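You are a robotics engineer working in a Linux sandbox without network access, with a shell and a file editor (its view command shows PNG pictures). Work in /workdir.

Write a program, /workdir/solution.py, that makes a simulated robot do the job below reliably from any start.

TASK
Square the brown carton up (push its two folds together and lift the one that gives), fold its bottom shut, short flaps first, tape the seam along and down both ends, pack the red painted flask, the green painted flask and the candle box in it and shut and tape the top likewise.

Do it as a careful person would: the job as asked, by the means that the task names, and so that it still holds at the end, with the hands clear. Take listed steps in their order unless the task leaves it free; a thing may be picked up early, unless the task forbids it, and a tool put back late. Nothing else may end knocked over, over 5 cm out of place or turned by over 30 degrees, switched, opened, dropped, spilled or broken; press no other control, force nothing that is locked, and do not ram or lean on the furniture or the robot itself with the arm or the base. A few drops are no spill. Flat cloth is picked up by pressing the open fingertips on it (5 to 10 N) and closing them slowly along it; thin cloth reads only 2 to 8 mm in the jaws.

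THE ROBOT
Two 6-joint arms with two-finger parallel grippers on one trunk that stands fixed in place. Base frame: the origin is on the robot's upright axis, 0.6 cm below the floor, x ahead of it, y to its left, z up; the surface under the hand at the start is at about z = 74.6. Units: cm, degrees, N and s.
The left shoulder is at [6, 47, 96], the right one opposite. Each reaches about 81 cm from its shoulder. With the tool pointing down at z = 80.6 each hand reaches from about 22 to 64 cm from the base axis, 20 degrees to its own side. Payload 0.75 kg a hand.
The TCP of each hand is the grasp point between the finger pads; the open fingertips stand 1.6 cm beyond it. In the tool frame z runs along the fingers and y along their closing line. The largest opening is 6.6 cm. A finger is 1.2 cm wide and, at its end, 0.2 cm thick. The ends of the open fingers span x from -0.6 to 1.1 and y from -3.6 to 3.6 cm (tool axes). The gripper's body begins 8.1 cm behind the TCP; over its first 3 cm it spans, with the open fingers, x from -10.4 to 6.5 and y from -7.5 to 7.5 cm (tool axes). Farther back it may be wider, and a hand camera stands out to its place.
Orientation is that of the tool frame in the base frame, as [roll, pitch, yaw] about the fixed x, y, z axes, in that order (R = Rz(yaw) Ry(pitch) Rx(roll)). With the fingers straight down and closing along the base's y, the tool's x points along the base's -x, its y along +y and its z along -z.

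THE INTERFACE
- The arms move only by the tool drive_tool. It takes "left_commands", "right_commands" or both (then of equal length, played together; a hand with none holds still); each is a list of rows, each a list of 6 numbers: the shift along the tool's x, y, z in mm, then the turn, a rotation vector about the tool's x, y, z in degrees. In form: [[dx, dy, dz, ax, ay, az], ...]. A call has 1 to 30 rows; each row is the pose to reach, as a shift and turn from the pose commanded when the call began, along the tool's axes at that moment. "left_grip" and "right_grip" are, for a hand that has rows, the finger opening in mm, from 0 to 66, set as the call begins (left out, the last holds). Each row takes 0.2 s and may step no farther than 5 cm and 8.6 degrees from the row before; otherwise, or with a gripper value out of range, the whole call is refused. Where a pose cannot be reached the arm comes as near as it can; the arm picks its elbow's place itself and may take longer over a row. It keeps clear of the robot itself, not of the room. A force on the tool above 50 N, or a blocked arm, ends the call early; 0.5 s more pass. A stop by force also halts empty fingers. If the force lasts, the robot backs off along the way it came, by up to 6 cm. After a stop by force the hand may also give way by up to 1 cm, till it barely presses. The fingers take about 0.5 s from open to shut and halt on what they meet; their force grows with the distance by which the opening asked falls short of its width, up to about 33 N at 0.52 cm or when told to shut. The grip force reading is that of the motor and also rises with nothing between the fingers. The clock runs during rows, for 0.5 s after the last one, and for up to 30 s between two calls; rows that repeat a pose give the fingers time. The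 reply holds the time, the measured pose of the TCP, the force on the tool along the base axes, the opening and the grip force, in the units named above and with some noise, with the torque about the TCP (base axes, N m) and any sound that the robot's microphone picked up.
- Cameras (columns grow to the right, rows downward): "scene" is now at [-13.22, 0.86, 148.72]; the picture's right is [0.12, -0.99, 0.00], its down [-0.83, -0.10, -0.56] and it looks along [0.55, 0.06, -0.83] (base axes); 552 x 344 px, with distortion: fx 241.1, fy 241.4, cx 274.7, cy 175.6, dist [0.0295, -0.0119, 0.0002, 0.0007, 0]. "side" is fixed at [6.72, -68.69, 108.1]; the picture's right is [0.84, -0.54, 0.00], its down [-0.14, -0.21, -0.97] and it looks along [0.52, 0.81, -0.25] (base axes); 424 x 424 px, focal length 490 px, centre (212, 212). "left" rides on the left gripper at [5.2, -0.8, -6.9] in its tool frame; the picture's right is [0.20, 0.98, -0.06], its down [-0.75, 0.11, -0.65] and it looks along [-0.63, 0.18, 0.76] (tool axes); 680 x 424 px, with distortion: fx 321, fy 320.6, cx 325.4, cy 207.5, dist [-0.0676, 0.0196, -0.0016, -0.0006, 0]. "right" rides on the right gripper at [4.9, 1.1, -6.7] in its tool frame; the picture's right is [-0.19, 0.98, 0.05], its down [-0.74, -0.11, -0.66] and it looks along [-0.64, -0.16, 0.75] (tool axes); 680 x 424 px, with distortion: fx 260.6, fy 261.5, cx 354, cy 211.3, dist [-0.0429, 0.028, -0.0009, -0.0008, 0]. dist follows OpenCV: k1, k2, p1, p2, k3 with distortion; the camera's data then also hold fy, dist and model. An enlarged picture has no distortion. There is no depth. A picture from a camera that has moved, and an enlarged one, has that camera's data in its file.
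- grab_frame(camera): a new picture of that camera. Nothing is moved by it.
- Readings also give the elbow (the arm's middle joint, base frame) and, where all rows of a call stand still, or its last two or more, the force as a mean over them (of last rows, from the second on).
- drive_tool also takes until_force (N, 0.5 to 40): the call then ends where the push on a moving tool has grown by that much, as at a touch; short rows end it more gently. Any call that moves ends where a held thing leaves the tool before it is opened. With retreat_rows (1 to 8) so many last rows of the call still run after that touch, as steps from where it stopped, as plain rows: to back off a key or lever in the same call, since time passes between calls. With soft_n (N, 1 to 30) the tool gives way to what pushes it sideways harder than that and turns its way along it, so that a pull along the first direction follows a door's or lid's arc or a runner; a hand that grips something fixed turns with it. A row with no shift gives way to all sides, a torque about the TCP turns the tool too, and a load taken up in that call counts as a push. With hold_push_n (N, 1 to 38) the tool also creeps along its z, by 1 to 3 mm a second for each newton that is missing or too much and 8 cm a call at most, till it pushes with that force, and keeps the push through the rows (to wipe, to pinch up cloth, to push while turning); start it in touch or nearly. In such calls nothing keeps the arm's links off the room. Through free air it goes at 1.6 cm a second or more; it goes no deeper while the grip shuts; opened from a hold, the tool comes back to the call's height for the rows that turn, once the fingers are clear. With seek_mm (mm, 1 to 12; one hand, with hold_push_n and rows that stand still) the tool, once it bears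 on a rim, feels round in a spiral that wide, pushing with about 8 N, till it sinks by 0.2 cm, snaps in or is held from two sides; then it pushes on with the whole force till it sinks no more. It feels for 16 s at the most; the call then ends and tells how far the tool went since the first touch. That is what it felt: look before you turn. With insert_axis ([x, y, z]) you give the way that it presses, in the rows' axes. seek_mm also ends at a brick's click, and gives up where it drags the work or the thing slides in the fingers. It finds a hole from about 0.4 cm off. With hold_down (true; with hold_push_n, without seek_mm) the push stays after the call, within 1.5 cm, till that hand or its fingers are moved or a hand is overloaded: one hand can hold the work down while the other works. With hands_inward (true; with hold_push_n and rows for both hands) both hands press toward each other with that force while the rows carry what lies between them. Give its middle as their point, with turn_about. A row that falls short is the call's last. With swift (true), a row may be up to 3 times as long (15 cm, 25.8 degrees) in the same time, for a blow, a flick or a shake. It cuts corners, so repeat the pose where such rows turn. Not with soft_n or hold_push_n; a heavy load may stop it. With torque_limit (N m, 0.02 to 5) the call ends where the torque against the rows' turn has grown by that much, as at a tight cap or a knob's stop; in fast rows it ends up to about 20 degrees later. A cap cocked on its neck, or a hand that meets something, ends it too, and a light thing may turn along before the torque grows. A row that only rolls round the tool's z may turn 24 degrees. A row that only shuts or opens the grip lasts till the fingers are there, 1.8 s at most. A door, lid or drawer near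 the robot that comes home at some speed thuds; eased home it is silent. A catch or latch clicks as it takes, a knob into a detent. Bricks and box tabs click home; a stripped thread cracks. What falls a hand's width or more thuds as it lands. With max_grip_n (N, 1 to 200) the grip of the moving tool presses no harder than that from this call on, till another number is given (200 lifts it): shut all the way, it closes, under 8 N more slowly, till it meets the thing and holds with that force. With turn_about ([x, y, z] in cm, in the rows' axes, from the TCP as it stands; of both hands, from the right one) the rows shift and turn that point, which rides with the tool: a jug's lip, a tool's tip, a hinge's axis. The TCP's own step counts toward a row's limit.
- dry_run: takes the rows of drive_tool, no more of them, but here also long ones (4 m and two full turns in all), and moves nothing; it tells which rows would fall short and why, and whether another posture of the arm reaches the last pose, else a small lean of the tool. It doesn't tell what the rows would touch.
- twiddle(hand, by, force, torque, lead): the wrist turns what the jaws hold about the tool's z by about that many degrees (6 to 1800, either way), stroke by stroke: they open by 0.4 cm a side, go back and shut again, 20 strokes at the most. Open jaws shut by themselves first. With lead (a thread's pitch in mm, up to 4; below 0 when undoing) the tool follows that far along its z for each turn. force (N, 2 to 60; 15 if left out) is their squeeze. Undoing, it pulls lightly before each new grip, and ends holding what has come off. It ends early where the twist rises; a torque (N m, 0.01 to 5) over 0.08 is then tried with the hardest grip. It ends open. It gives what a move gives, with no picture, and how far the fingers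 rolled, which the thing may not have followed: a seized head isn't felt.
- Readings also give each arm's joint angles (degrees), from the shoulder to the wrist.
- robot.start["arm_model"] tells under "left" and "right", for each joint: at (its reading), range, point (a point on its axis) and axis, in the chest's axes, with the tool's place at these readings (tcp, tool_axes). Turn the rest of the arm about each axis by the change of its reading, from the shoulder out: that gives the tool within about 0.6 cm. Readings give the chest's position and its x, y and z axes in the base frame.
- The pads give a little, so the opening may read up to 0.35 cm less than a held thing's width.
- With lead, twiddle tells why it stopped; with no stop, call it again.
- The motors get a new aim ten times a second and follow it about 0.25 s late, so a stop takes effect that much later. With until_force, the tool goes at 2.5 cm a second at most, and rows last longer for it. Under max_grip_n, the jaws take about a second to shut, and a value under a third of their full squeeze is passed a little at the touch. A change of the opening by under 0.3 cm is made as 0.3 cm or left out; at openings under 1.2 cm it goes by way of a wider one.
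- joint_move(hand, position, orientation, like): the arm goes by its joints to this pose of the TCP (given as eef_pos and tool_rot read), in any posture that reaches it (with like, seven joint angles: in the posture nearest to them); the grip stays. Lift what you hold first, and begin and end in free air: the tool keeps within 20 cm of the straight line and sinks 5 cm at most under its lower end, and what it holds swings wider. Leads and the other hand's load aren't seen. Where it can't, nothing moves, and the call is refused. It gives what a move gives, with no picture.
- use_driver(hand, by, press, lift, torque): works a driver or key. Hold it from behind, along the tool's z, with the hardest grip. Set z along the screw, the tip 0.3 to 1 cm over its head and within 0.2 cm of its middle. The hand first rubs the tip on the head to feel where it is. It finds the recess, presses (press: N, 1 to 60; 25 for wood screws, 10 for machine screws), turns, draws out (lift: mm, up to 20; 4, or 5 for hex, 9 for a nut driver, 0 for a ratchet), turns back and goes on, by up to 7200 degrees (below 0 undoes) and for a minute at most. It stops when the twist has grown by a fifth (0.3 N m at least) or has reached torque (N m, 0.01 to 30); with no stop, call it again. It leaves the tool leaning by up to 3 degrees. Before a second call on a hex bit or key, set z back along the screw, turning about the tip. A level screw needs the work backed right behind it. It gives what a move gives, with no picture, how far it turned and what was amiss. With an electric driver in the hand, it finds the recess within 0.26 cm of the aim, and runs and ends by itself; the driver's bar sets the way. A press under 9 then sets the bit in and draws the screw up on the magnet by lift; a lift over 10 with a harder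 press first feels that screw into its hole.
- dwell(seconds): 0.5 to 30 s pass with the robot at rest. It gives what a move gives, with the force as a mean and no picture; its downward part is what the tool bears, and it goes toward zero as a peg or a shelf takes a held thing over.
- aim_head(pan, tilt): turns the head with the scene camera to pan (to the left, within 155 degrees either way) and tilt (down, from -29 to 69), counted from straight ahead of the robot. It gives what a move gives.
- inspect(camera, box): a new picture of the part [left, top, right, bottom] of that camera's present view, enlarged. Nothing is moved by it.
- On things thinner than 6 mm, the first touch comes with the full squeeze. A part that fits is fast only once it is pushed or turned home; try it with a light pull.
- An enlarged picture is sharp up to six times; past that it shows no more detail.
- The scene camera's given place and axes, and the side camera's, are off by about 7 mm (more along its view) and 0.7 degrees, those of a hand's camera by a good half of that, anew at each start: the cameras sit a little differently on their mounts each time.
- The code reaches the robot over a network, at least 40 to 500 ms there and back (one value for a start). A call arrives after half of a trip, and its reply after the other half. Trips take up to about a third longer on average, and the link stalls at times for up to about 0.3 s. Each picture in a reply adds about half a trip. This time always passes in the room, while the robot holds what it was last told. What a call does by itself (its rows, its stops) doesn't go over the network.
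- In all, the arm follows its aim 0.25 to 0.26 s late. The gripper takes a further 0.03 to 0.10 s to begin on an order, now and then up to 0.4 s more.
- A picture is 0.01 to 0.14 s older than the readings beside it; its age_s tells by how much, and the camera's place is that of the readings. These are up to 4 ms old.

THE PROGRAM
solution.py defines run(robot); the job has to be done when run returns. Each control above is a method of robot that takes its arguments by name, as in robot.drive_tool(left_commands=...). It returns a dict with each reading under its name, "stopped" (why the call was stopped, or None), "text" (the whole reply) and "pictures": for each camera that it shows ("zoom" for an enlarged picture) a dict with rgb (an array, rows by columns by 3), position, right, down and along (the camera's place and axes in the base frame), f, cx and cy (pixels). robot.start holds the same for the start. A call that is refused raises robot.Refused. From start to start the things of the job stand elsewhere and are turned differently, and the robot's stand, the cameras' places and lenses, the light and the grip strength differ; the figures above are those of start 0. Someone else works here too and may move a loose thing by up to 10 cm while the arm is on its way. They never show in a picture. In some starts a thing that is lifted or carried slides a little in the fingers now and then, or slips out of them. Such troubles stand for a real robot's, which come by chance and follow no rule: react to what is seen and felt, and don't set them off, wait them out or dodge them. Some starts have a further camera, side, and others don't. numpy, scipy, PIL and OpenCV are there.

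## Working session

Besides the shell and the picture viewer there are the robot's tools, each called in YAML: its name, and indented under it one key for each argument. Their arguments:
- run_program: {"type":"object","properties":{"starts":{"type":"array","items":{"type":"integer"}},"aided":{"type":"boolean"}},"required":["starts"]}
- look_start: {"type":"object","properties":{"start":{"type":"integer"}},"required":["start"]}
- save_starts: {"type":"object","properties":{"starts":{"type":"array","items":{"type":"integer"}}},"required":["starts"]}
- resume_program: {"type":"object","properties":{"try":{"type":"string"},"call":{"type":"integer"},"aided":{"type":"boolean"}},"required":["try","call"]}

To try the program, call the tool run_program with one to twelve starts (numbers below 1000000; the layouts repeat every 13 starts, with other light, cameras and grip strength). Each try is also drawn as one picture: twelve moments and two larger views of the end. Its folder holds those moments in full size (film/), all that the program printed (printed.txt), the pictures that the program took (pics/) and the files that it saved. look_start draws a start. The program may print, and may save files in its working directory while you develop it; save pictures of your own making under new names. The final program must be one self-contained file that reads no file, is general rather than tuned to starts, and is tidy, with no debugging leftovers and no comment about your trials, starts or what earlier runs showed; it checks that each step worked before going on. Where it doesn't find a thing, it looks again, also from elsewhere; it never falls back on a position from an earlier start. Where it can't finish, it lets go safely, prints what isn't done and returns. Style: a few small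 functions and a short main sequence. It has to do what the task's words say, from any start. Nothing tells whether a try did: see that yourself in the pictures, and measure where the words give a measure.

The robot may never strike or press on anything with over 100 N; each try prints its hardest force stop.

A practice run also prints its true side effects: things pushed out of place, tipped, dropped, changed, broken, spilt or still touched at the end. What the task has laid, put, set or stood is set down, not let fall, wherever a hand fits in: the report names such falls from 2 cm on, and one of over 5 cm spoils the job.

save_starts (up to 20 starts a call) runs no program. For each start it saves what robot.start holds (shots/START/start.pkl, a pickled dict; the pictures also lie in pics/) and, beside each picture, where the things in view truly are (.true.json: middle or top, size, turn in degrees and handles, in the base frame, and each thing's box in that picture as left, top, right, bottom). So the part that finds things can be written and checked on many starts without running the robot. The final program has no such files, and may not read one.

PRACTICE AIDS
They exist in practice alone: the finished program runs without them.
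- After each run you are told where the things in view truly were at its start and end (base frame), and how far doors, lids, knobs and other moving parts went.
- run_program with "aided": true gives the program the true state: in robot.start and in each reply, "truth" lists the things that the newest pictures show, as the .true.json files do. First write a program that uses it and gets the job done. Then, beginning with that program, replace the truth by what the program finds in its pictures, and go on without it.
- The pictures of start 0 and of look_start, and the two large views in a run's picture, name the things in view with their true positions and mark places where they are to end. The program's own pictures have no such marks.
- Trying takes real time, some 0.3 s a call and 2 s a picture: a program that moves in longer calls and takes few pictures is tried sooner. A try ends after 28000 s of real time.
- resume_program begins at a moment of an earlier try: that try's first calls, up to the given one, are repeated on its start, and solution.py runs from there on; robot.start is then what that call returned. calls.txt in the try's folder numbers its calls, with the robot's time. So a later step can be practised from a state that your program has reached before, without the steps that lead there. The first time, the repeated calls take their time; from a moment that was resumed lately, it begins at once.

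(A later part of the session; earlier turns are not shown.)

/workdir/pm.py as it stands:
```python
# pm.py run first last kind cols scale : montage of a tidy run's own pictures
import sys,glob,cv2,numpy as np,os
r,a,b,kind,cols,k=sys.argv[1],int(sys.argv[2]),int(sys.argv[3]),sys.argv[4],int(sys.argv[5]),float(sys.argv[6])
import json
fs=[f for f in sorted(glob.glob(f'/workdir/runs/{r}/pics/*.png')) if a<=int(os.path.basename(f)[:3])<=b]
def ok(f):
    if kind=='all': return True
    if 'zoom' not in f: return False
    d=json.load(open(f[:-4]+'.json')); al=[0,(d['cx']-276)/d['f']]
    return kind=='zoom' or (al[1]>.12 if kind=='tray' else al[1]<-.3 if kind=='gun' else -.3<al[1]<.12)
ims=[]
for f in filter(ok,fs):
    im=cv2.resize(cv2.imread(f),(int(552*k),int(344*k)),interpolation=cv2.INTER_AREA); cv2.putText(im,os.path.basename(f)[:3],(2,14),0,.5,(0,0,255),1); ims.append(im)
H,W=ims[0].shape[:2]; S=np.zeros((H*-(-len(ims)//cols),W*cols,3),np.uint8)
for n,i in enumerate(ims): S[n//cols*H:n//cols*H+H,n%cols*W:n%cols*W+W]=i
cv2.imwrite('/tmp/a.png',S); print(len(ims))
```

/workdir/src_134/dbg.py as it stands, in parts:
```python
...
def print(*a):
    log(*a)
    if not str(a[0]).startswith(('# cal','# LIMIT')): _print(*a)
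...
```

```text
truly, at the start (base frame, cm): brown carton middle [41.9, -3.5, 74.5], turned -82.0 degrees; red painted flask middle [43.5, 27.5, 76.5], turned 88.0 degrees; brown carton inside top [38.0, -4.0, 82.2], turned -82.0 degrees; green painted flask middle [35.8, 26.5, 76.5], turned -108.0 degrees; candle box middle [50.1, 26.6, 76.4], turned -93.0 degrees; brown carton left bottom flap middle [33.6, -2.1, 75.2], turned to 0.0 degrees (shut 90.0, open 0.0); brown carton front bottom flap middle [33.6, -4.6, 74.5], turned to 0.0 degrees (shut 90.0, open 0.0); brown carton left wall middle [41.5, -1.0, 75.2], turned to 2.0 degrees (shut 90.0, open 0.0); brown carton back bottom flap middle [35.6, -19.5, 75.4], turned to 0.0 degrees (shut 90.0, open 0.0); brown carton back wall middle [43.9, -18.4, 75.4], turned to 178.0 degrees (shut 90.0, open 0.0); brown carton left top flap middle [49.5, 0.0, 75.2], turned to 0.0 degrees (shut 90.0, open 0.0); brown carton front top flap middle [50.2, -2.4, 74.5], turned to 0.0 degrees (shut 90.0, open 0.0); order tray middle [43.5, 27.5, 75.2], turned -91.0 degrees; brown carton back top flap middle [52.2, -17.2, 75.4], turned to 0.0 degrees (shut 90.0, open 0.0); leaflet middle [75.2, -6.0, 87.6], turned -86.0 degrees; red tape gun middle [46.7, -40.4, 77.2], turned 6.0 degrees
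truly, at the end (base frame, cm): brown carton middle [45.1, 3.6, 79.1], turned -34.0 degrees; red painted flask middle [46.2, -6.8, 76.7], turned 56.0 degrees; brown carton inside top [40.7, -2.7, 75.1], turned -34.0 degrees; green painted flask middle [40.4, -1.4, 76.5], turned 59.0 degrees; candle box middle [43.8, -2.6, 79.3], turned -136.0 degrees; red tape gun middle [47.2, -40.3, 77.2], turned 9.0 degrees; order tray middle [42.3, 27.6, 75.2], turned -93.0 degrees; checked cloth middle [56.9, 52.9, 76.4], its own corners [[63.7, 53.5, 77.4], [63.4, 45.8, 74.5], [63.8, 47.9, 77.2], [51.4, 63.1, 74.4]], 22% lying open; brown carton back top flap middle [38.8, -6.1, 83.6], turned to 90.3 degrees (shut 90.0, open 0.0); brown carton back wall middle [36.6, -9.2, 79.1], turned to 91.3 degrees (shut 90.0, open 0.0); brown carton right top flap middle [46.1, -6.5, 83.3], turned to 90.0 degrees (shut 90.0, open 0.0)
truly, parts that move: brown carton left bottom flap turns from 90 (shut) to 0 (open) degrees: 0 at the start, 0 to 94.6 on the way, 89.7 at the end; brown carton front bottom flap turns from 90 (shut) to 0 (open) degrees: 0 at the start, -1.5 to 90.5 on the way, 90 at the end; brown carton left wall turns from 90 (shut) to 0 (open) degrees: 2 at the start, 2 to 135 on the way, 88.7 at the end; brown carton back bottom flap turns from 90 (shut) to 0 (open) degrees: 0 at the start, -9.9 to 90.3 on the way, 90 at the end; brown carton back wall turns from 90 (shut) to 0 (open) degrees: 178 at the start, 45 to 178 on the way, 91.3 at the end; brown carton left top flap turns from 90 (shut) to 0 (open) degrees: 0 at the start, -1.6 to 107.8 on the way, 90 at the end; brown carton front top flap turns from 90 (shut) to 0 (open) degrees: 0 at the start, -2.6 to 90.5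 on the way, 90.3 at the end; brown carton back top flap turns from 90 (shut) to 0 (open) degrees: 0 at the start, -98.5 to 90.3 on the way, 90.3 at the end
The box is packed, and taped shut at the bottom and the top.

start 140: the program ran to its end; ended at 992 s after 424 calls; force stops 0; side effects: none; picture: runs/134_start140/film.png
truly, at the start (base frame, cm): brown carton middle [41.9, -7.1, 73.8], turned -88.0 degrees; red painted flask middle [36.4, 18.4, 75.8], turned 90.0 degrees; brown carton inside top [38.0, -7.3, 81.5], turned -88.0 degrees; green painted flask middle [45.3, 17.8, 75.8], turned -101.0 degrees; candle box middle [54.1, 17.4, 75.6], turned 82.0 degrees; brown carton left bottom flap middle [33.9, -4.9, 74.5], turned to 0.0 degrees (shut 90.0, open 0.0); brown carton front bottom flap middle [33.6, -7.4, 73.8], turned to 0.0 degrees (shut 90.0, open 0.0); brown carton left wall middle [41.9, -4.6, 74.5], turned to 2.0 degrees (shut 90.0, open 0.0); brown carton back bottom flap middle [34.1, -22.4, 74.7], turned to 0.0 degrees (shut 90.0, open 0.0); brown carton back wall middle [42.5, -22.1, 74.7], turned to 178.0 degrees (shut 90.0, open 0.0); brown carton right bottom flap middle [34.6, -24.9, 74.1], turned to -0.0 degrees (shut 90.0, open 0.0); brown carton left top flap middle [49.8, -4.3, 74.5], turned to 0.0 degrees (shut 90.0, open 0.0); brown carton front top flap middle [50.3, -6.8, 73.8], turned to 0.0 degrees (shut 90.0, open 0.0); order tray middle [45.1, 18.8, 74.5], turned -93.0 degrees; brown carton back top flap middle [50.9, -21.8, 74.7], turned to 0.0 degrees (shut 90.0, open 0.0); red tape gun middle [41.8, -44.6, 76.5], turned 52.0 degrees
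truly, at the end (base frame, cm): brown carton middle [44.6, 3.1, 78.4], turned -38.0 degrees; red painted flask middle [45.2, -6.4, 76.0], turned 52.0 degrees; brown carton inside top [39.9, -3.0, 74.4], turned -38.0 degrees; green painted flask middle [39.4, -2.5, 75.7], turned -134.0 degrees; candle box middle [42.2, -4.8, 79.0], turned 50.0 degrees; red tape gun middle [42.4, -45.0, 76.5], turned 51.0 degrees; order tray middle [44.6, 18.9, 74.5], turned -93.0 degrees; brown carton back top flap middle [37.5, -6.0, 82.9], turned to 90.3 degrees (shut 90.0, open 0.0); brown carton back wall middle [35.2, -9.0, 78.4], turned to 90.0 degrees (shut 90.0, open 0.0); brown carton right top flap middle [44.9, -6.9, 82.6], turned to 90.0 degrees (shut 90.0, open 0.0)
truly, parts that move: brown carton left bottom flap turns from 90 (shut) to 0 (open) degrees: 0 at the start, 0 to 95.8 on the way, 89.7 at the end; brown carton front bottom flap turns from 90 (shut) to 0 (open) degrees: 0 at the start, -1.3 to 90.6 on the way, 90 at the end; brown carton left wall turns from 90 (shut) to 0 (open) degrees: 2 at the start, 2 to 135 on the way, 90 at the end; brown carton back bottom flap turns from 90 (shut) to 0 (open) degrees: 0 at the start, -10 to 90.3 on the way, 90 at the end; brown carton back wall turns from 90 (shut) to 0 (open) degrees: 178 at the start, 45 to 178 on the way, 90 at the end; brown carton right bottom flap turns from 90 (shut) to 0 (open) degrees: -0 at the start, -0.1 to 108.8 on the way, 89.7 at the end; brown carton left top flap turns from 90 (shut) to 0 (open) degrees: 0 at the start, -0.9 to 106.3 on the way, 90 at the end; brown carton front top flap turns from 90 (shut) to 0 (open) degrees: 0 at the start, -2.2 to 90.6 on the way, 90.3 at the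 end
The box is packed, and taped shut at the bottom and the top.

start 141: the program ran to its end; ended at 1156 s after 471 calls; force stops 0; side effects: none; picture: runs/134_start141/film.png
truly, at the start (base frame, cm): brown carton middle [39.8, -2.1, 74.1], turned -57.0 degrees; red painted flask middle [42.8, 31.7, 76.0], turned 88.0 degrees; brown carton inside top [36.4, -4.2, 81.7], turned -57.0 degrees; green painted flask middle [34.8, 27.8, 76.0], turned 94.0 degrees; candle box middle [49.9, 33.0, 76.0], turned 89.0 degrees; order tray middle [42.7, 29.9, 74.7], turned -87.0 degrees; brown carton left bottom flap middle [31.7, -4.3, 74.7], turned to 0.0 degrees (shut 90.0, open 0.0); brown carton front bottom flap middle [32.7, -6.6, 74.1], turned to 0.0 degrees (shut 90.0, open 0.0); brown carton left wall middle [38.4, 0.0, 74.7], turned to 2.0 degrees (shut 90.0, open 0.0); checked cloth middle [56.2, 57.1, 75.9], its own corners [[63.0, 57.8, 77.0], [62.9, 50.2, 74.0], [63.2, 52.2, 76.8], [50.5, 67.2, 74.0]], 22% lying open; brown carton left top flap middle [45.1, 4.3, 74.7], turned to 0.0 degrees (shut 90.0, open 0.0); brown carton front top flap middle [46.8, 2.4, 74.1], turned to 0.0 degrees (shut 90.0, open 0.0); brown carton back bottom flap middle [40.7, -19.3, 75.0], turned to 0.0 degrees (shut 90.0, open 0.0); brown carton back wall middle [47.8, -14.8, 75.0], turned to 178.0 degrees (shut 90.0, open 0.0); brown carton right bottom flap middle [42.4, -21.2, 74.3], turned to -0.0 degrees (shut 90.0, open 0.0); brown carton back top flap middle [54.9, -10.2, 75.0], turned to 0.0 degrees (shut 90.0, open 0.0)
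truly, at the end (base frame, cm): brown carton middle [44.2, 3.7, 78.6], turned -33.0 degrees; red painted flask middle [45.6, -6.4, 76.2], turned -127.0 degrees; brown carton inside top [40.0, -2.8, 74.7], turned -33.0 degrees; green painted flask middle [39.4, -2.1, 76.0], turned 61.0 degrees; candle box middle [42.0, -3.9, 79.3], turned 58.0 degrees; red tape gun middle [46.0, -33.6, 76.8], turned 2.0 degrees; order tray middle [42.0, 29.9, 74.7], turned -86.0 degrees; brown carton back top flap middle [38.1, -6.2, 83.2], turned to 90.3 degrees (shut 90.0, open 0.0); brown carton back wall middle [36.0, -9.4, 78.6], turned to 91.4 degrees (shut 90.0, open 0.0); checked cloth middle [56.2, 57.1, 75.9], its own corners [[63.0, 57.8, 77.0], [62.9, 50.2, 74.0], [63.2, 52.2, 76.8], [50.5, 67.2, 74.0]], 22% lying open; brown carton right top flap middle [45.4, -6.4, 82.8], turned to 90.0 degrees (shut 90.0, open 0.0)
truly, parts that move: brown carton left bottom flap turns from 90 (shut) to 0 (open) degrees: 0 at the start, 0 to 96.1 on the way, 89.7 at the end; brown carton front bottom flap turns from 90 (shut) to 0 (open) degrees: 0 at the start, -1.4 to 90.6 on the way, 90 at the end; brown carton left wall turns from 90 (shut) to 0 (open) degrees: 2 at the start, 2 to 135 on the way, 88.6 at the end; brown carton left top flap turns from 90 (shut) to 0 (open) degrees: 0 at the start, -1.5 to 107.9 on the way, 90 at the end; brown carton front top flap turns from 90 (shut) to 0 (open) degrees: 0 at the start, -2.1 to 90.6 on the way, 90.3 at the end; brown carton back bottom flap turns from 90 (shut) to 0 (open) degrees: 0 at the start, -10.3 to 90.3 on the way, 90 at the end; brown carton back wall turns from 90 (shut) to 0 (open) degrees: 178 at the start, 45 to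 178 on the way, 91.4 at the end; brown carton right bottom flap turns from 90 (shut) to 0 (open) degrees: -0 at the start, -0.1 to 108.5 on the way, 89.7 at the end
The box is packed, and taped shut at the bottom and the top.

start 142: the program ran to its end; ended at 1090 s after 443 calls; force stops 0; side effects: none; picture: runs/134_start142/film.png
truly, at the start (base frame, cm): brown carton middle [44.7, -6.1, 73.2], turned -109.0 degrees; red painted flask middle [39.6, 21.6, 75.0], turned 97.0 degrees; brown carton inside top [41.0, -4.8, 80.8], turned -109.0 degrees; green painted flask middle [48.5, 21.8, 75.0], turned -93.0 degrees; candle box middle [56.3, 21.0, 74.9], turned 81.0 degrees; brown carton back bottom flap middle [31.8, -17.4, 74.1], turned to 0.0 degrees (shut 90.0, open 0.0); brown carton front bottom flap middle [36.8, -3.3, 73.2], turned to 0.0 degrees (shut 90.0, open 0.0); brown carton left bottom flap middle [38.0, -1.1, 73.8], turned to 0.0 degrees (shut 90.0, open 0.0); brown carton back wall middle [39.7, -20.2, 74.1], turned to 178.0 degrees (shut 90.0, open 0.0); brown carton left wall middle [45.6, -3.7, 73.8], turned to 2.0 degrees (shut 90.0, open 0.0); order tray middle [47.0, 22.2, 73.8], turned -90.0 degrees; brown carton back top flap middle [47.7, -23.0, 74.1], turned to 0.0 degrees (shut 90.0, open 0.0); brown carton left top flap middle [53.1, -6.4, 73.8], turned to 0.0 degrees (shut 90.0, open 0.0); brown carton front top flap middle [52.6, -8.9, 73.2], turned to 0.0 degrees (shut 90.0, open 0.0)
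truly, at the end (base frame, cm): brown carton middle [45.4, 4.2, 77.7], turned -36.0 degrees; red painted flask middle [46.4, -5.7, 75.2], turned 52.0 degrees; brown carton inside top [40.8, -2.0, 73.8], turned -36.0 degrees; green painted flask middle [40.6, -1.6, 75.1], turned -127.0 degrees; candle box middle [44.3, -3.3, 78.0], turned 55.0 degrees; red tape gun middle [45.3, -46.1, 75.9], turned -7.0 degrees; order tray middle [46.9, 22.2, 73.8], turned -90.0 degrees; brown carton back top flap middle [39.1, -5.5, 82.3], turned to 90.3 degrees (shut 90.0, open 0.0); brown carton back wall middle [36.8, -8.5, 77.7], turned to 92.6 degrees (shut 90.0, open 0.0)
truly, parts that move: brown carton back bottom flap turns from 90 (shut) to 0 (open) degrees: 0 at the start, -12.4 to 90.4 on the way, 90 at the end; brown carton front bottom flap turns from 90 (shut) to 0 (open) degrees: 0 at the start, -0.8 to 90.5 on the way, 90 at the end; brown carton left bottom flap turns from 90 (shut) to 0 (open) degrees: 0 at the start, 0 to 95.9 on the way, 89.7 at the end; brown carton back wall turns from 90 (shut) to 0 (open) degrees: 178 at the start, 45 to 178 on the way, 92.6 at the end; brown carton left wall turns from 90 (shut) to 0 (open) degrees: 2 at the start, 2 to 135 on the way, 87.4 at the end; brown carton back top flap turns from 90 (shut) to 0 (open) degrees: 0 at the start, -100.3 to 90.3 on the way, 90.3 at the end; brown carton left top flap turns from 90 (shut) to 0 (open) degrees: 0 at the start, -2.3 to 109.1 on the way, 90 at the end; brown carton front top flap turns from 90 (shut) to 0 (open) degrees: 0 at the start, -4.1 to 90.4 on the way, 90.3 at the end
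Trying again at 713 s: the green flask has been moved.
The box is packed, and taped shut at the bottom and the top.

start 143: the program ran to its end; ended at 1107 s after 436 calls; force stops 0; side effects: none; picture: runs/134_start143/film.png
truly, at the start (base frame, cm): brown carton middle [48.3, -3.1, 74.8], turned -82.0 degrees; red painted flask middle [40.6, 32.4, 76.7], turned 63.0 degrees; brown carton inside top [44.4, -3.6, 82.4], turned -82.0 degrees; green painted flask middle [48.3, 29.0, 76.7], turned 78.0 degrees; candle box middle [54.5, 25.6, 76.5], turned 77.0 degrees; order tray middle [47.8, 27.6, 75.4], turned -113.0 degrees; brown carton left bottom flap middle [40.1, -1.6, 75.4], turned to 0.0 degrees (shut 90.0, open 0.0); brown carton front bottom flap middle [40.0, -4.2, 74.8], turned to 0.0 degrees (shut 90.0, open 0.0); brown carton back bottom flap middle [42.0, -19.0, 75.7], turned to 0.0 degrees (shut 90.0, open 0.0); brown carton left wall middle [48.0, -0.6, 75.4], turned to 2.0 degrees (shut 90.0, open 0.0); brown carton right bottom flap middle [42.8, -21.5, 75.0], turned to -0.0 degrees (shut 90.0, open 0.0); brown carton back wall middle [50.3, -17.9, 75.7], turned to 178.0 degrees (shut 90.0, open 0.0); brown carton right wall middle [50.7, -20.4, 75.0], turned to 2.0 degrees (shut 90.0, open 0.0); brown carton left top flap middle [55.9, 0.5, 75.4], turned to 0.0 degrees (shut 90.0, open 0.0); brown carton front top flap middle [56.6, -1.9, 74.8], turned to 0.0 degrees (shut 90.0, open 0.0); checked cloth middle [65.1, 53.6, 76.6], its own corners [[71.8, 53.9, 77.7], [71.3, 46.3, 74.7], [71.7, 48.3, 77.5], [60.0, 64.0, 74.7]], 22% lying open
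truly, at the end (base frame, cm): brown carton middle [45.9, 3.4, 79.3], turned -35.0 degrees; red painted flask middle [46.9, -6.8, 76.9], turned 56.0 degrees; brown carton inside top [41.5, -2.9, 75.4], turned -35.0 degrees; green painted flask middle [41.3, -2.4, 76.8], turned -122.0 degrees; candle box middle [43.7, -4.0, 79.9], turned 46.0 degrees; red tape gun middle [52.4, -40.7, 77.5], turned -37.0 degrees; order tray middle [47.7, 27.5, 75.4], turned -113.0 degrees; brown carton back top flap middle [39.5, -6.3, 83.9], turned to 90.3 degrees (shut 90.0, open 0.0); brown carton back wall middle [37.3, -9.4, 79.3], turned to 91.5 degrees (shut 90.0, open 0.0); brown carton right top flap middle [46.8, -6.8, 83.5], turned to 90.0 degrees (shut 90.0, open 0.0)
truly, parts that move: brown carton left bottom flap turns from 90 (shut) to 0 (open) degrees: 0 at the start, 0 to 94.8 on the way, 89.7 at the end; brown carton front bottom flap turns from 90 (shut) to 0 (open) degrees: 0 at the start, -1 to 90.5 on the way, 90 at the end; brown carton back bottom flap turns from 90 (shut) to 0 (open) degrees: 0 at the start, -10 to 90.3 on the way, 90 at the end; brown carton left wall turns from 90 (shut) to 0 (open) degrees: 2 at the start, 2 to 135 on the way, 88.5 at the end; brown carton right bottom flap turns from 90 (shut) to 0 (open) degrees: -0 at the start, -0.1 to 108.4 on the way, 89.7 at the end; brown carton back wall turns from 90 (shut) to 0 (open) degrees: 178 at the start, 45 to 178 on the way, 91.5 at the end; brown carton right wall turns from 90 (shut) to 0 (open) degrees: 2 at the start, 2 to 135 on the way, 88.5 at the end; brown carton left top flap turns from 90 (shut) to 0 (open) degrees: 0 at the start, -1.9 to 106.3 on the way, 90 at the end
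The box is packed, and taped shut at the bottom and the top.

start 144: the program ran to its end; ended at 1363 s after 530 calls; force stops 0; side effects: none; picture: runs/134_start144/film.png
truly, at the start (base frame, cm): brown carton middle [40.1, -3.1, 74.6], turned -102.0 degrees; red painted flask middle [46.1, 19.7, 76.5], turned -88.0 degrees; brown carton inside top [36.3, -2.3, 82.2], turned -102.0 degrees; green painted flask middle [38.2, 21.5, 76.5], turned -91.0 degrees; candle box middle [54.5, 23.7, 76.3], turned 78.0 degrees; brown carton back bottom flap middle [28.7, -16.0, 75.5], turned to 0.0 degrees (shut 90.0, open 0.0); brown carton front bottom flap middle [32.0, -1.3, 74.6], turned to 0.0 degrees (shut 90.0, open 0.0); brown carton left bottom flap middle [32.9, 1.0, 75.2], turned to 0.0 degrees (shut 90.0, open 0.0); brown carton back wall middle [36.9, -17.8, 75.5], turned to 178.0 degrees (shut 90.0, open 0.0); brown carton left wall middle [40.7, -0.7, 75.2], turned to 2.0 degrees (shut 90.0, open 0.0); order tray middle [46.8, 20.5, 75.2], turned -86.0 degrees; brown carton back top flap middle [45.1, -19.6, 75.5], turned to 0.0 degrees (shut 90.0, open 0.0); brown carton left top flap middle [48.5, -2.4, 75.2], turned to 0.0 degrees (shut 90.0, open 0.0); brown carton front top flap middle [48.3, -4.9, 74.6], turned to 0.0 degrees (shut 90.0, open 0.0)
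truly, at the end (base frame, cm): brown carton middle [36.0, -9.1, 79.1], turned 145.0 degrees; red painted flask middle [45.7, -6.0, 76.7], turned -131.0 degrees; brown carton inside top [40.4, -2.8, 75.2], turned 145.0 degrees; green painted flask middle [39.8, -1.9, 76.5], turned -116.0 degrees; candle box middle [42.0, -4.6, 79.4], turned 55.0 degrees; red tape gun middle [39.0, -43.3, 77.3], turned -55.0 degrees; order tray middle [45.8, 20.5, 75.2], turned -86.0 degrees; brown carton front top flap middle [38.2, -6.0, 83.7], turned to 90.3 degrees (shut 90.0, open 0.0); brown carton left top flap middle [45.7, -6.4, 83.3], turned to 90.0 degrees (shut 90.0, open 0.0)
truly, parts that move: brown carton back bottom flap turns from 90 (shut) to 0 (open) degrees: 0 at the start, -10.8 to 90.3 on the way, 90 at the end; brown carton front bottom flap turns from 90 (shut) to 0 (open) degrees: 0 at the start, -0.9 to 90.4 on the way, 90 at the end; brown carton left bottom flap turns from 90 (shut) to 0 (open) degrees: 0 at the start, 0 to 98.1 on the way, 89.7 at the end; brown carton back wall turns from 90 (shut) to 0 (open) degrees: 178 at the start, 45 to 178 on the way, 89.7 at the end; brown carton left wall turns from 90 (shut) to 0 (open) degrees: 2 at the start, 2 to 135 on the way, 90.3 at the end; brown carton back top flap turns from 90 (shut) to 0 (open) degrees: 0 at the start, -1.4 to 90.4 on the way, 90.3 at the end; brown carton left top flap turns from 90 (shut) to 0 (open) degrees: 0 at the start, 0 to 96.9 on the way, 90 at the end; brown carton front top flap turns from 90 (shut) to 0 (open) degrees: 0 at the start, -101 to 90.3 on the way, 90.3 at the end
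The box is packed, and taped shut at the bottom and the top.

start 145: the program ran to its end; ended at 1064 s after 431 calls; force stops 0; side effects: none; picture: runs/134_start145/film.png
truly, at the start (base frame, cm): brown carton middle [45.2, -2.1, 75.1], turned -90.0 degrees; red painted flask middle [49.3, 22.9, 77.1], turned 73.0 degrees; brown carton inside top [41.2, -2.1, 82.8], turned -90.0 degrees; green painted flask middle [41.1, 27.8, 77.1], turned -84.0 degrees; candle box middle [57.5, 23.0, 77.0], turned -122.0 degrees; order tray middle [49.0, 24.3, 75.8], turned -99.0 degrees; brown carton left bottom flap middle [37.2, 0.4, 75.8], turned to 0.0 degrees (shut 90.0, open 0.0); brown carton front bottom flap middle [36.8, -2.1, 75.1], turned to 0.0 degrees (shut 90.0, open 0.0); brown carton back bottom flap middle [36.7, -17.1, 76.0], turned to 0.0 degrees (shut 90.0, open 0.0); brown carton left wall middle [45.2, 0.4, 75.8], turned to 2.0 degrees (shut 90.0, open 0.0); brown carton back wall middle [45.1, -17.1, 76.0], turned to 178.0 degrees (shut 90.0, open 0.0); brown carton left top flap middle [53.2, 0.3, 75.8], turned to 0.0 degrees (shut 90.0, open 0.0); brown carton front top flap middle [53.6, -2.2, 75.1], turned to 0.0 degrees (shut 90.0, open 0.0); brown carton back top flap middle [53.5, -17.2, 76.0], turned to 0.0 degrees (shut 90.0, open 0.0); checked cloth middle [71.2, 49.9, 77.0], its own corners [[78.0, 49.3, 78.0], [76.5, 41.9, 75.1], [77.1, 43.8, 77.8], [67.5, 60.9, 75.0]], 22% lying open
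truly, at the end (base frame, cm): brown carton middle [45.5, 3.8, 79.7], turned -35.0 degrees; red painted flask middle [46.7, -6.4, 77.2], turned 57.0 degrees; brown carton inside top [41.2, -2.5, 75.7], turned -35.0 degrees; green painted flask middle [40.5, -1.7, 77.0], turned 59.0 degrees; candle box middle [44.3, -1.6, 79.6], turned 55.0 degrees; red tape gun middle [47.5, -42.0, 77.8], turned -10.0 degrees; order tray middle [49.0, 24.3, 75.8], turned -99.0 degrees; brown carton back top flap middle [39.3, -5.9, 84.2], turned to 90.3 degrees (shut 90.0, open 0.0); brown carton back wall middle [37.2, -9.0, 79.7], turned to 91.8 degrees (shut 90.0, open 0.0); brown carton right top flap middle [46.5, -6.3, 83.8], turned to 90.0 degrees (shut 90.0, open 0.0)
truly, parts that move: brown carton left bottom flap turns from 90 (shut) to 0 (open) degrees: 0 at the start, 0 to 95.4 on the way, 89.7 at the end; brown carton front bottom flap turns from 90 (shut) to 0 (open) degrees: 0 at the start, -1.9 to 90.5 on the way, 90 at the end; brown carton back bottom flap turns from 90 (shut) to 0 (open) degrees: 0 at the start, -9.9 to 90.3 on the way, 90 at the end; brown carton left wall turns from 90 (shut) to 0 (open) degrees: 2 at the start, 2 to 135 on the way, 88.2 at the end; brown carton back wall turns from 90 (shut) to 0 (open) degrees: 178 at the start, 45 to 178 on the way, 91.8 at the end; brown carton left top flap turns from 90 (shut) to 0 (open) degrees: 0 at the start, -3.4 to 107.8 on the way, 90 at the end; brown carton front top flap turns from 90 (shut) to 0 (open) degrees: 0 at the start, -2 to 90.5 on the way, 90.3 at the end; brown carton back top flap turns from 90 (shut) to 0 (open) degrees: 0 at the start, -98.7 to 90.3 on the way, 90.3 at the end
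The box is packed, and taped shut at the bottom and the top.

start 146: the program ran to its end; ended at 1231 s after 456 calls; force stops 0; side effects: none; picture: runs/134_start146/film.png
truly, at the start (base frame, cm): brown carton middle [36.8, -0.4, 73.7], turned -70.0 degrees; red painted flask middle [43.4, 27.8, 75.6], turned 83.0 degrees; brown carton inside top [33.1, -1.8, 81.4], turned -70.0 degrees; green painted flask middle [35.7, 29.8, 75.6], turned 89.0 degrees; candle box middle [51.8, 26.7, 75.6], turned 76.0 degrees; order tray middle [42.5, 28.7, 74.4], turned -101.0 degrees; checked cloth middle [53.4, 56.0, 75.6], its own corners [[60.1, 56.7, 76.6], [60.1, 49.0, 73.7], [60.4, 51.1, 76.4], [47.7, 66.0, 73.6]], 22% lying open; brown carton left bottom flap middle [28.4, -0.8, 74.4], turned to 0.0 degrees (shut 90.0, open 0.0); brown carton front bottom flap middle [28.9, -3.3, 73.7], turned to 0.0 degrees (shut 90.0, open 0.0); brown carton left wall middle [35.9, 2.0, 74.4], turned to 2.0 degrees (shut 90.0, open 0.0); brown carton back bottom flap middle [34.1, -17.4, 74.6], turned to 0.0 degrees (shut 90.0, open 0.0); brown carton left top flap middle [43.4, 4.7, 74.4], turned to 0.0 degrees (shut 90.0, open 0.0); brown carton back wall middle [41.9, -14.5, 74.6], turned to 178.0 degrees (shut 90.0, open 0.0); brown carton front top flap middle [44.6, 2.5, 73.7], turned to 0.0 degrees (shut 90.0, open 0.0); brown carton right bottom flap middle [35.3, -19.6, 74.0], turned to -0.0 degrees (shut 90.0, open 0.0); brown carton right wall middle [42.8, -16.9, 74.0], turned to 2.0 degrees (shut 90.0, open 0.0)
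truly, at the end (base frame, cm): brown carton middle [44.8, 4.1, 78.3], turned -41.0 degrees; red painted flask middle [45.6, -5.9, 75.8], turned -129.0 degrees; brown carton inside top [39.8, -1.7, 74.3], turned -41.0 degrees; green painted flask middle [39.6, -0.9, 75.5], turned -128.0 degrees; candle box middle [41.0, -4.2, 78.4], turned -137.0 degrees; red tape gun middle [46.4, -37.6, 76.4], turned -42.0 degrees; order tray middle [42.4, 28.7, 74.4], turned -101.0 degrees; checked cloth middle [53.4, 56.0, 75.6], its own corners [[60.1, 56.7, 76.6], [60.1, 49.0, 73.7], [60.4, 51.1, 76.4], [47.7, 66.0, 73.6]], 22% lying open; brown carton back top flap middle [37.6, -5.0, 82.8], turned to 90.3 degrees (shut 90.0, open 0.0); brown carton back wall middle [35.1, -7.8, 78.3], turned to 92.0 degrees (shut 90.0, open 0.0); brown carton right top flap middle [44.7, -6.2, 82.4], turned to 90.0 degrees (shut 90.0, open 0.0)
truly, parts that move: brown carton left bottom flap turns from 90 (shut) to 0 (open) degrees: 0 at the start, 0 to 96.7 on the way, 89.7 at the end; brown carton front bottom flap turns from 90 (shut) to 0 (open) degrees: 0 at the start, -1.2 to 90.5 on the way, 90 at the end; brown carton left wall turns from 90 (shut) to 0 (open) degrees: 2 at the start, 2 to 135 on the way, 88 at the end; brown carton back bottom flap turns from 90 (shut) to 0 (open) degrees: 0 at the start, -9.6 to 90.3 on the way, 90 at the end; brown carton left top flap turns from 90 (shut) to 0 (open) degrees: 0 at the start, -1.7 to 109.1 on the way, 90 at the end; brown carton back wall turns from 90 (shut) to 0 (open) degrees: 178 at the start, 45 to 178 on the way, 92 at the end; brown carton front top flap turns from 90 (shut) to 0 (open) degrees: 0 at the start, -2.4 to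 90.5 on the way, 90.3 at the end; brown carton right bottom flap turns from 90 (shut) to 0 (open) degrees: -0 at the start, -0.1 to 109 on the way, 89.7 at the end
Trying again at 890 s: the fingers missed it.
The box is packed, and taped shut at the bottom and the top.

start 147: the program ran to its end; ended at 412 s after 173 calls; force stops 0; side effects: none; picture: runs/134_start147/film.png
truly, at the start (base frame, cm): brown carton middle [39.0, -6.2, 73.9], turned -105.0 degrees; red painted flask middle [34.0, 25.3, 75.7], turned 82.0 degrees; brown carton inside top [35.1, -5.2, 81.6], turned -105.0 degrees; green painted flask middle [41.3, 22.8, 75.7], turned -95.0 degrees; candle box middle [48.1, 21.1, 75.9], turned 86.0 degrees; brown carton left bottom flap middle [31.9, -1.7, 74.6], turned to 0.0 degrees (shut 90.0, open 0.0); brown carton front bottom flap middle [30.9, -4.1, 73.9], turned to 0.0 degrees (shut 90.0, open 0.0); brown carton back bottom flap middle [27.0, -18.6, 74.8], turned to 0.0 degrees (shut 90.0, open 0.0); order tray middle [41.4, 21.7, 74.6], turned -103.0 degrees; brown carton left wall middle [39.6, -3.8, 74.6], turned to 2.0 degrees (shut 90.0, open 0.0); brown carton back wall middle [35.2, -20.7, 74.8], turned to 178.0 degrees (shut 90.0, open 0.0); brown carton left top flap middle [47.3, -5.8, 74.6], turned to 0.0 degrees (shut 90.0, open 0.0); brown carton front top flap middle [47.1, -8.3, 73.9], turned to 0.0 degrees (shut 90.0, open 0.0); brown carton back top flap middle [43.3, -22.8, 74.8], turned to 0.0 degrees (shut 90.0, open 0.0)
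truly, at the end (base frame, cm): brown carton middle [39.0, -6.2, 73.9], turned -105.0 degrees; red painted flask middle [34.0, 25.3, 75.7], turned 82.0 degrees; brown carton inside top [35.1, -5.2, 81.6], turned -105.0 degrees; green painted flask middle [41.3, 22.8, 75.7], turned -95.0 degrees; candle box middle [48.1, 21.1, 75.9], turned 86.0 degrees; red tape gun middle [41.9, -43.5, 76.6], turned -44.0 degrees; brown carton right wall middle [34.5, -23.1, 74.2], turned to 2.0 degrees (shut 90.0, open 0.0); brown carton right top flap middle [42.2, -25.2, 74.2], turned to -0.0 degrees (shut 90.0, open 0.0); brown carton back wall middle [35.2, -20.7, 74.8], turned to 178.0 degrees (shut 90.0, open 0.0); brown carton back top flap middle [43.3, -22.8, 74.8], turned to 0.0 degrees (shut 90.0, open 0.0); brown carton right bottom flap middle [26.8, -21.1, 74.2], turned to -0.0 degrees (shut 90.0, open 0.0); brown carton back bottom flap middle [27.0, -18.6, 74.8], turned to 0.0 degrees (shut 90.0, open 0.0); order tray middle [41.4, 21.7, 74.6], turned -103.0 degrees; checked cloth middle [58.3, 49.1, 75.8], its own corners [[65.0, 49.1, 76.8], [64.2, 41.5, 73.9], [64.7, 43.5, 76.6], [53.6, 59.7, 73.8]], 22% lying open
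truly, parts that move: brown carton left bottom flap turns from 90 (shut) to 0 (open) degrees: 0 at the start, 0 to 0 on the way, 0 at the end; brown carton front bottom flap turns from 90 (shut) to 0 (open) degrees: 0 at the start, 0 to 0 on the way, 0 at the end; brown carton back bottom flap turns from 90 (shut) to 0 (open) degrees: 0 at the start, 0 to 0 on the way, 0 at the end; brown carton left wall turns from 90 (shut) to 0 (open) degrees: 2 at the start, 2 to 2 on the way, 2 at the end; brown carton back wall turns from 90 (shut) to 0 (open) degrees: 178 at the start, 178 to 178 on the way, 178 at the end; brown carton left top flap turns from 90 (shut) to 0 (open) degrees: 0 at the start, 0 to 0 on the way, 0 at the end; brown carton front top flap turns from 90 (shut) to 0 (open) degrees: 0 at the start, 0 to 0 on the way, 0 at the end; brown carton back top flap turns from 90 (shut) to 0 (open) degrees: 0 at the start, 0 to 0 on the way, 0 at the end
Trying again at 108 s: the place is out of reach.
Trying again at 209 s: the place is out of reach.
Trying again at 311 s: the place is out of reach.
Could not find the carton: the place is out of reach. Not done: find the carton, square it up, shut and tape the bottom, turn it over, pack the red flask, pack the green flask, pack the candle box, shut and tape the top.
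```

```bash
cd /workdir && awk '$2>84 && $2<112' runs/134_start147/calls.txt | tr '\n' ';'; echo; awk '$2>490 && $2<545' runs/134_start137/calls.txt | tr '\n' ';'; echo;  awk '$2>255 && $2<330' runs/134_start138/calls.txt | tr '\n' ';'; python3 pm.py 134_start138 110 999 zoom 4 .6; cat > solution.py <<'E'
def run(robot):
    print([l for l in robot.start['text'].split('\n') if 'joint' in l or 'reach' in l or 'eef' in l])
    robot.aim_head(pan=150,tilt=-20)
E
```

```text
40 84.4 s drive_tool;41 85.1 s joint_move;42 86.5 s drive_tool;43 91.3 s drive_tool;44 95.6 s drive_tool;45 97.2 s drive_tool;46 103.9 s drive_tool;47 107.8 s drive_tool;48 108.6 s drive_tool;49 108.7 s inspect;50 109.1 s inspect;51 109.4 s inspect;
201 491.3 s drive_tool;202 492.1 s joint_move;203 493.9 s drive_tool;204 497.8 s drive_tool;205 499.6 s drive_tool;206 505.6 s drive_tool;207 506.4 s joint_move;208 507.8 s drive_tool;209 508.5 s joint_move;210 512.3 s drive_tool;211 516.7 s drive_tool;212 518.2 s drive_tool;213 524.8 s drive_tool;214 525.6 s drive_tool;215 529.3 s drive_tool;216 531.3 s drive_tool;217 532.0 s drive_tool;218 534.0 s drive_tool;219 535.8 s drive_tool;220 539.8 s drive_tool;221 539.9 s inspect;222 541.7 s inspect;
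102 256.1 s drive_tool;103 262.7 s drive_tool;104 266.3 s drive_tool;105 267.9 s drive_tool;106 269.5 s drive_tool;107 270.9 s drive_tool;108 273.7 s drive_tool;109 273.9 s inspect;110 275.8 s inspect;111 280.2 s drive_tool;112 282.2 s drive_tool;113 287.2 s drive_tool;114 289.9 s drive_tool;115 292.5 s drive_tool;116 295.1 s drive_tool;117 297.3 s drive_tool;118 299.7 s drive_tool;119 301.1 s drive_tool;120 303.6 s drive_tool;121 305.2 s drive_tool;122 306.0 s joint_move;123 306.9 s joint_move;124 308.4 s drive_tool;125 312.4 s drive_tool;126 314.2 s drive_tool;127 318.4 s drive_tool;128 322.5 s drive_tool;129 322.6 s inspect;130 324.4 s inspect;131 327.7 s drive_tool;16
```

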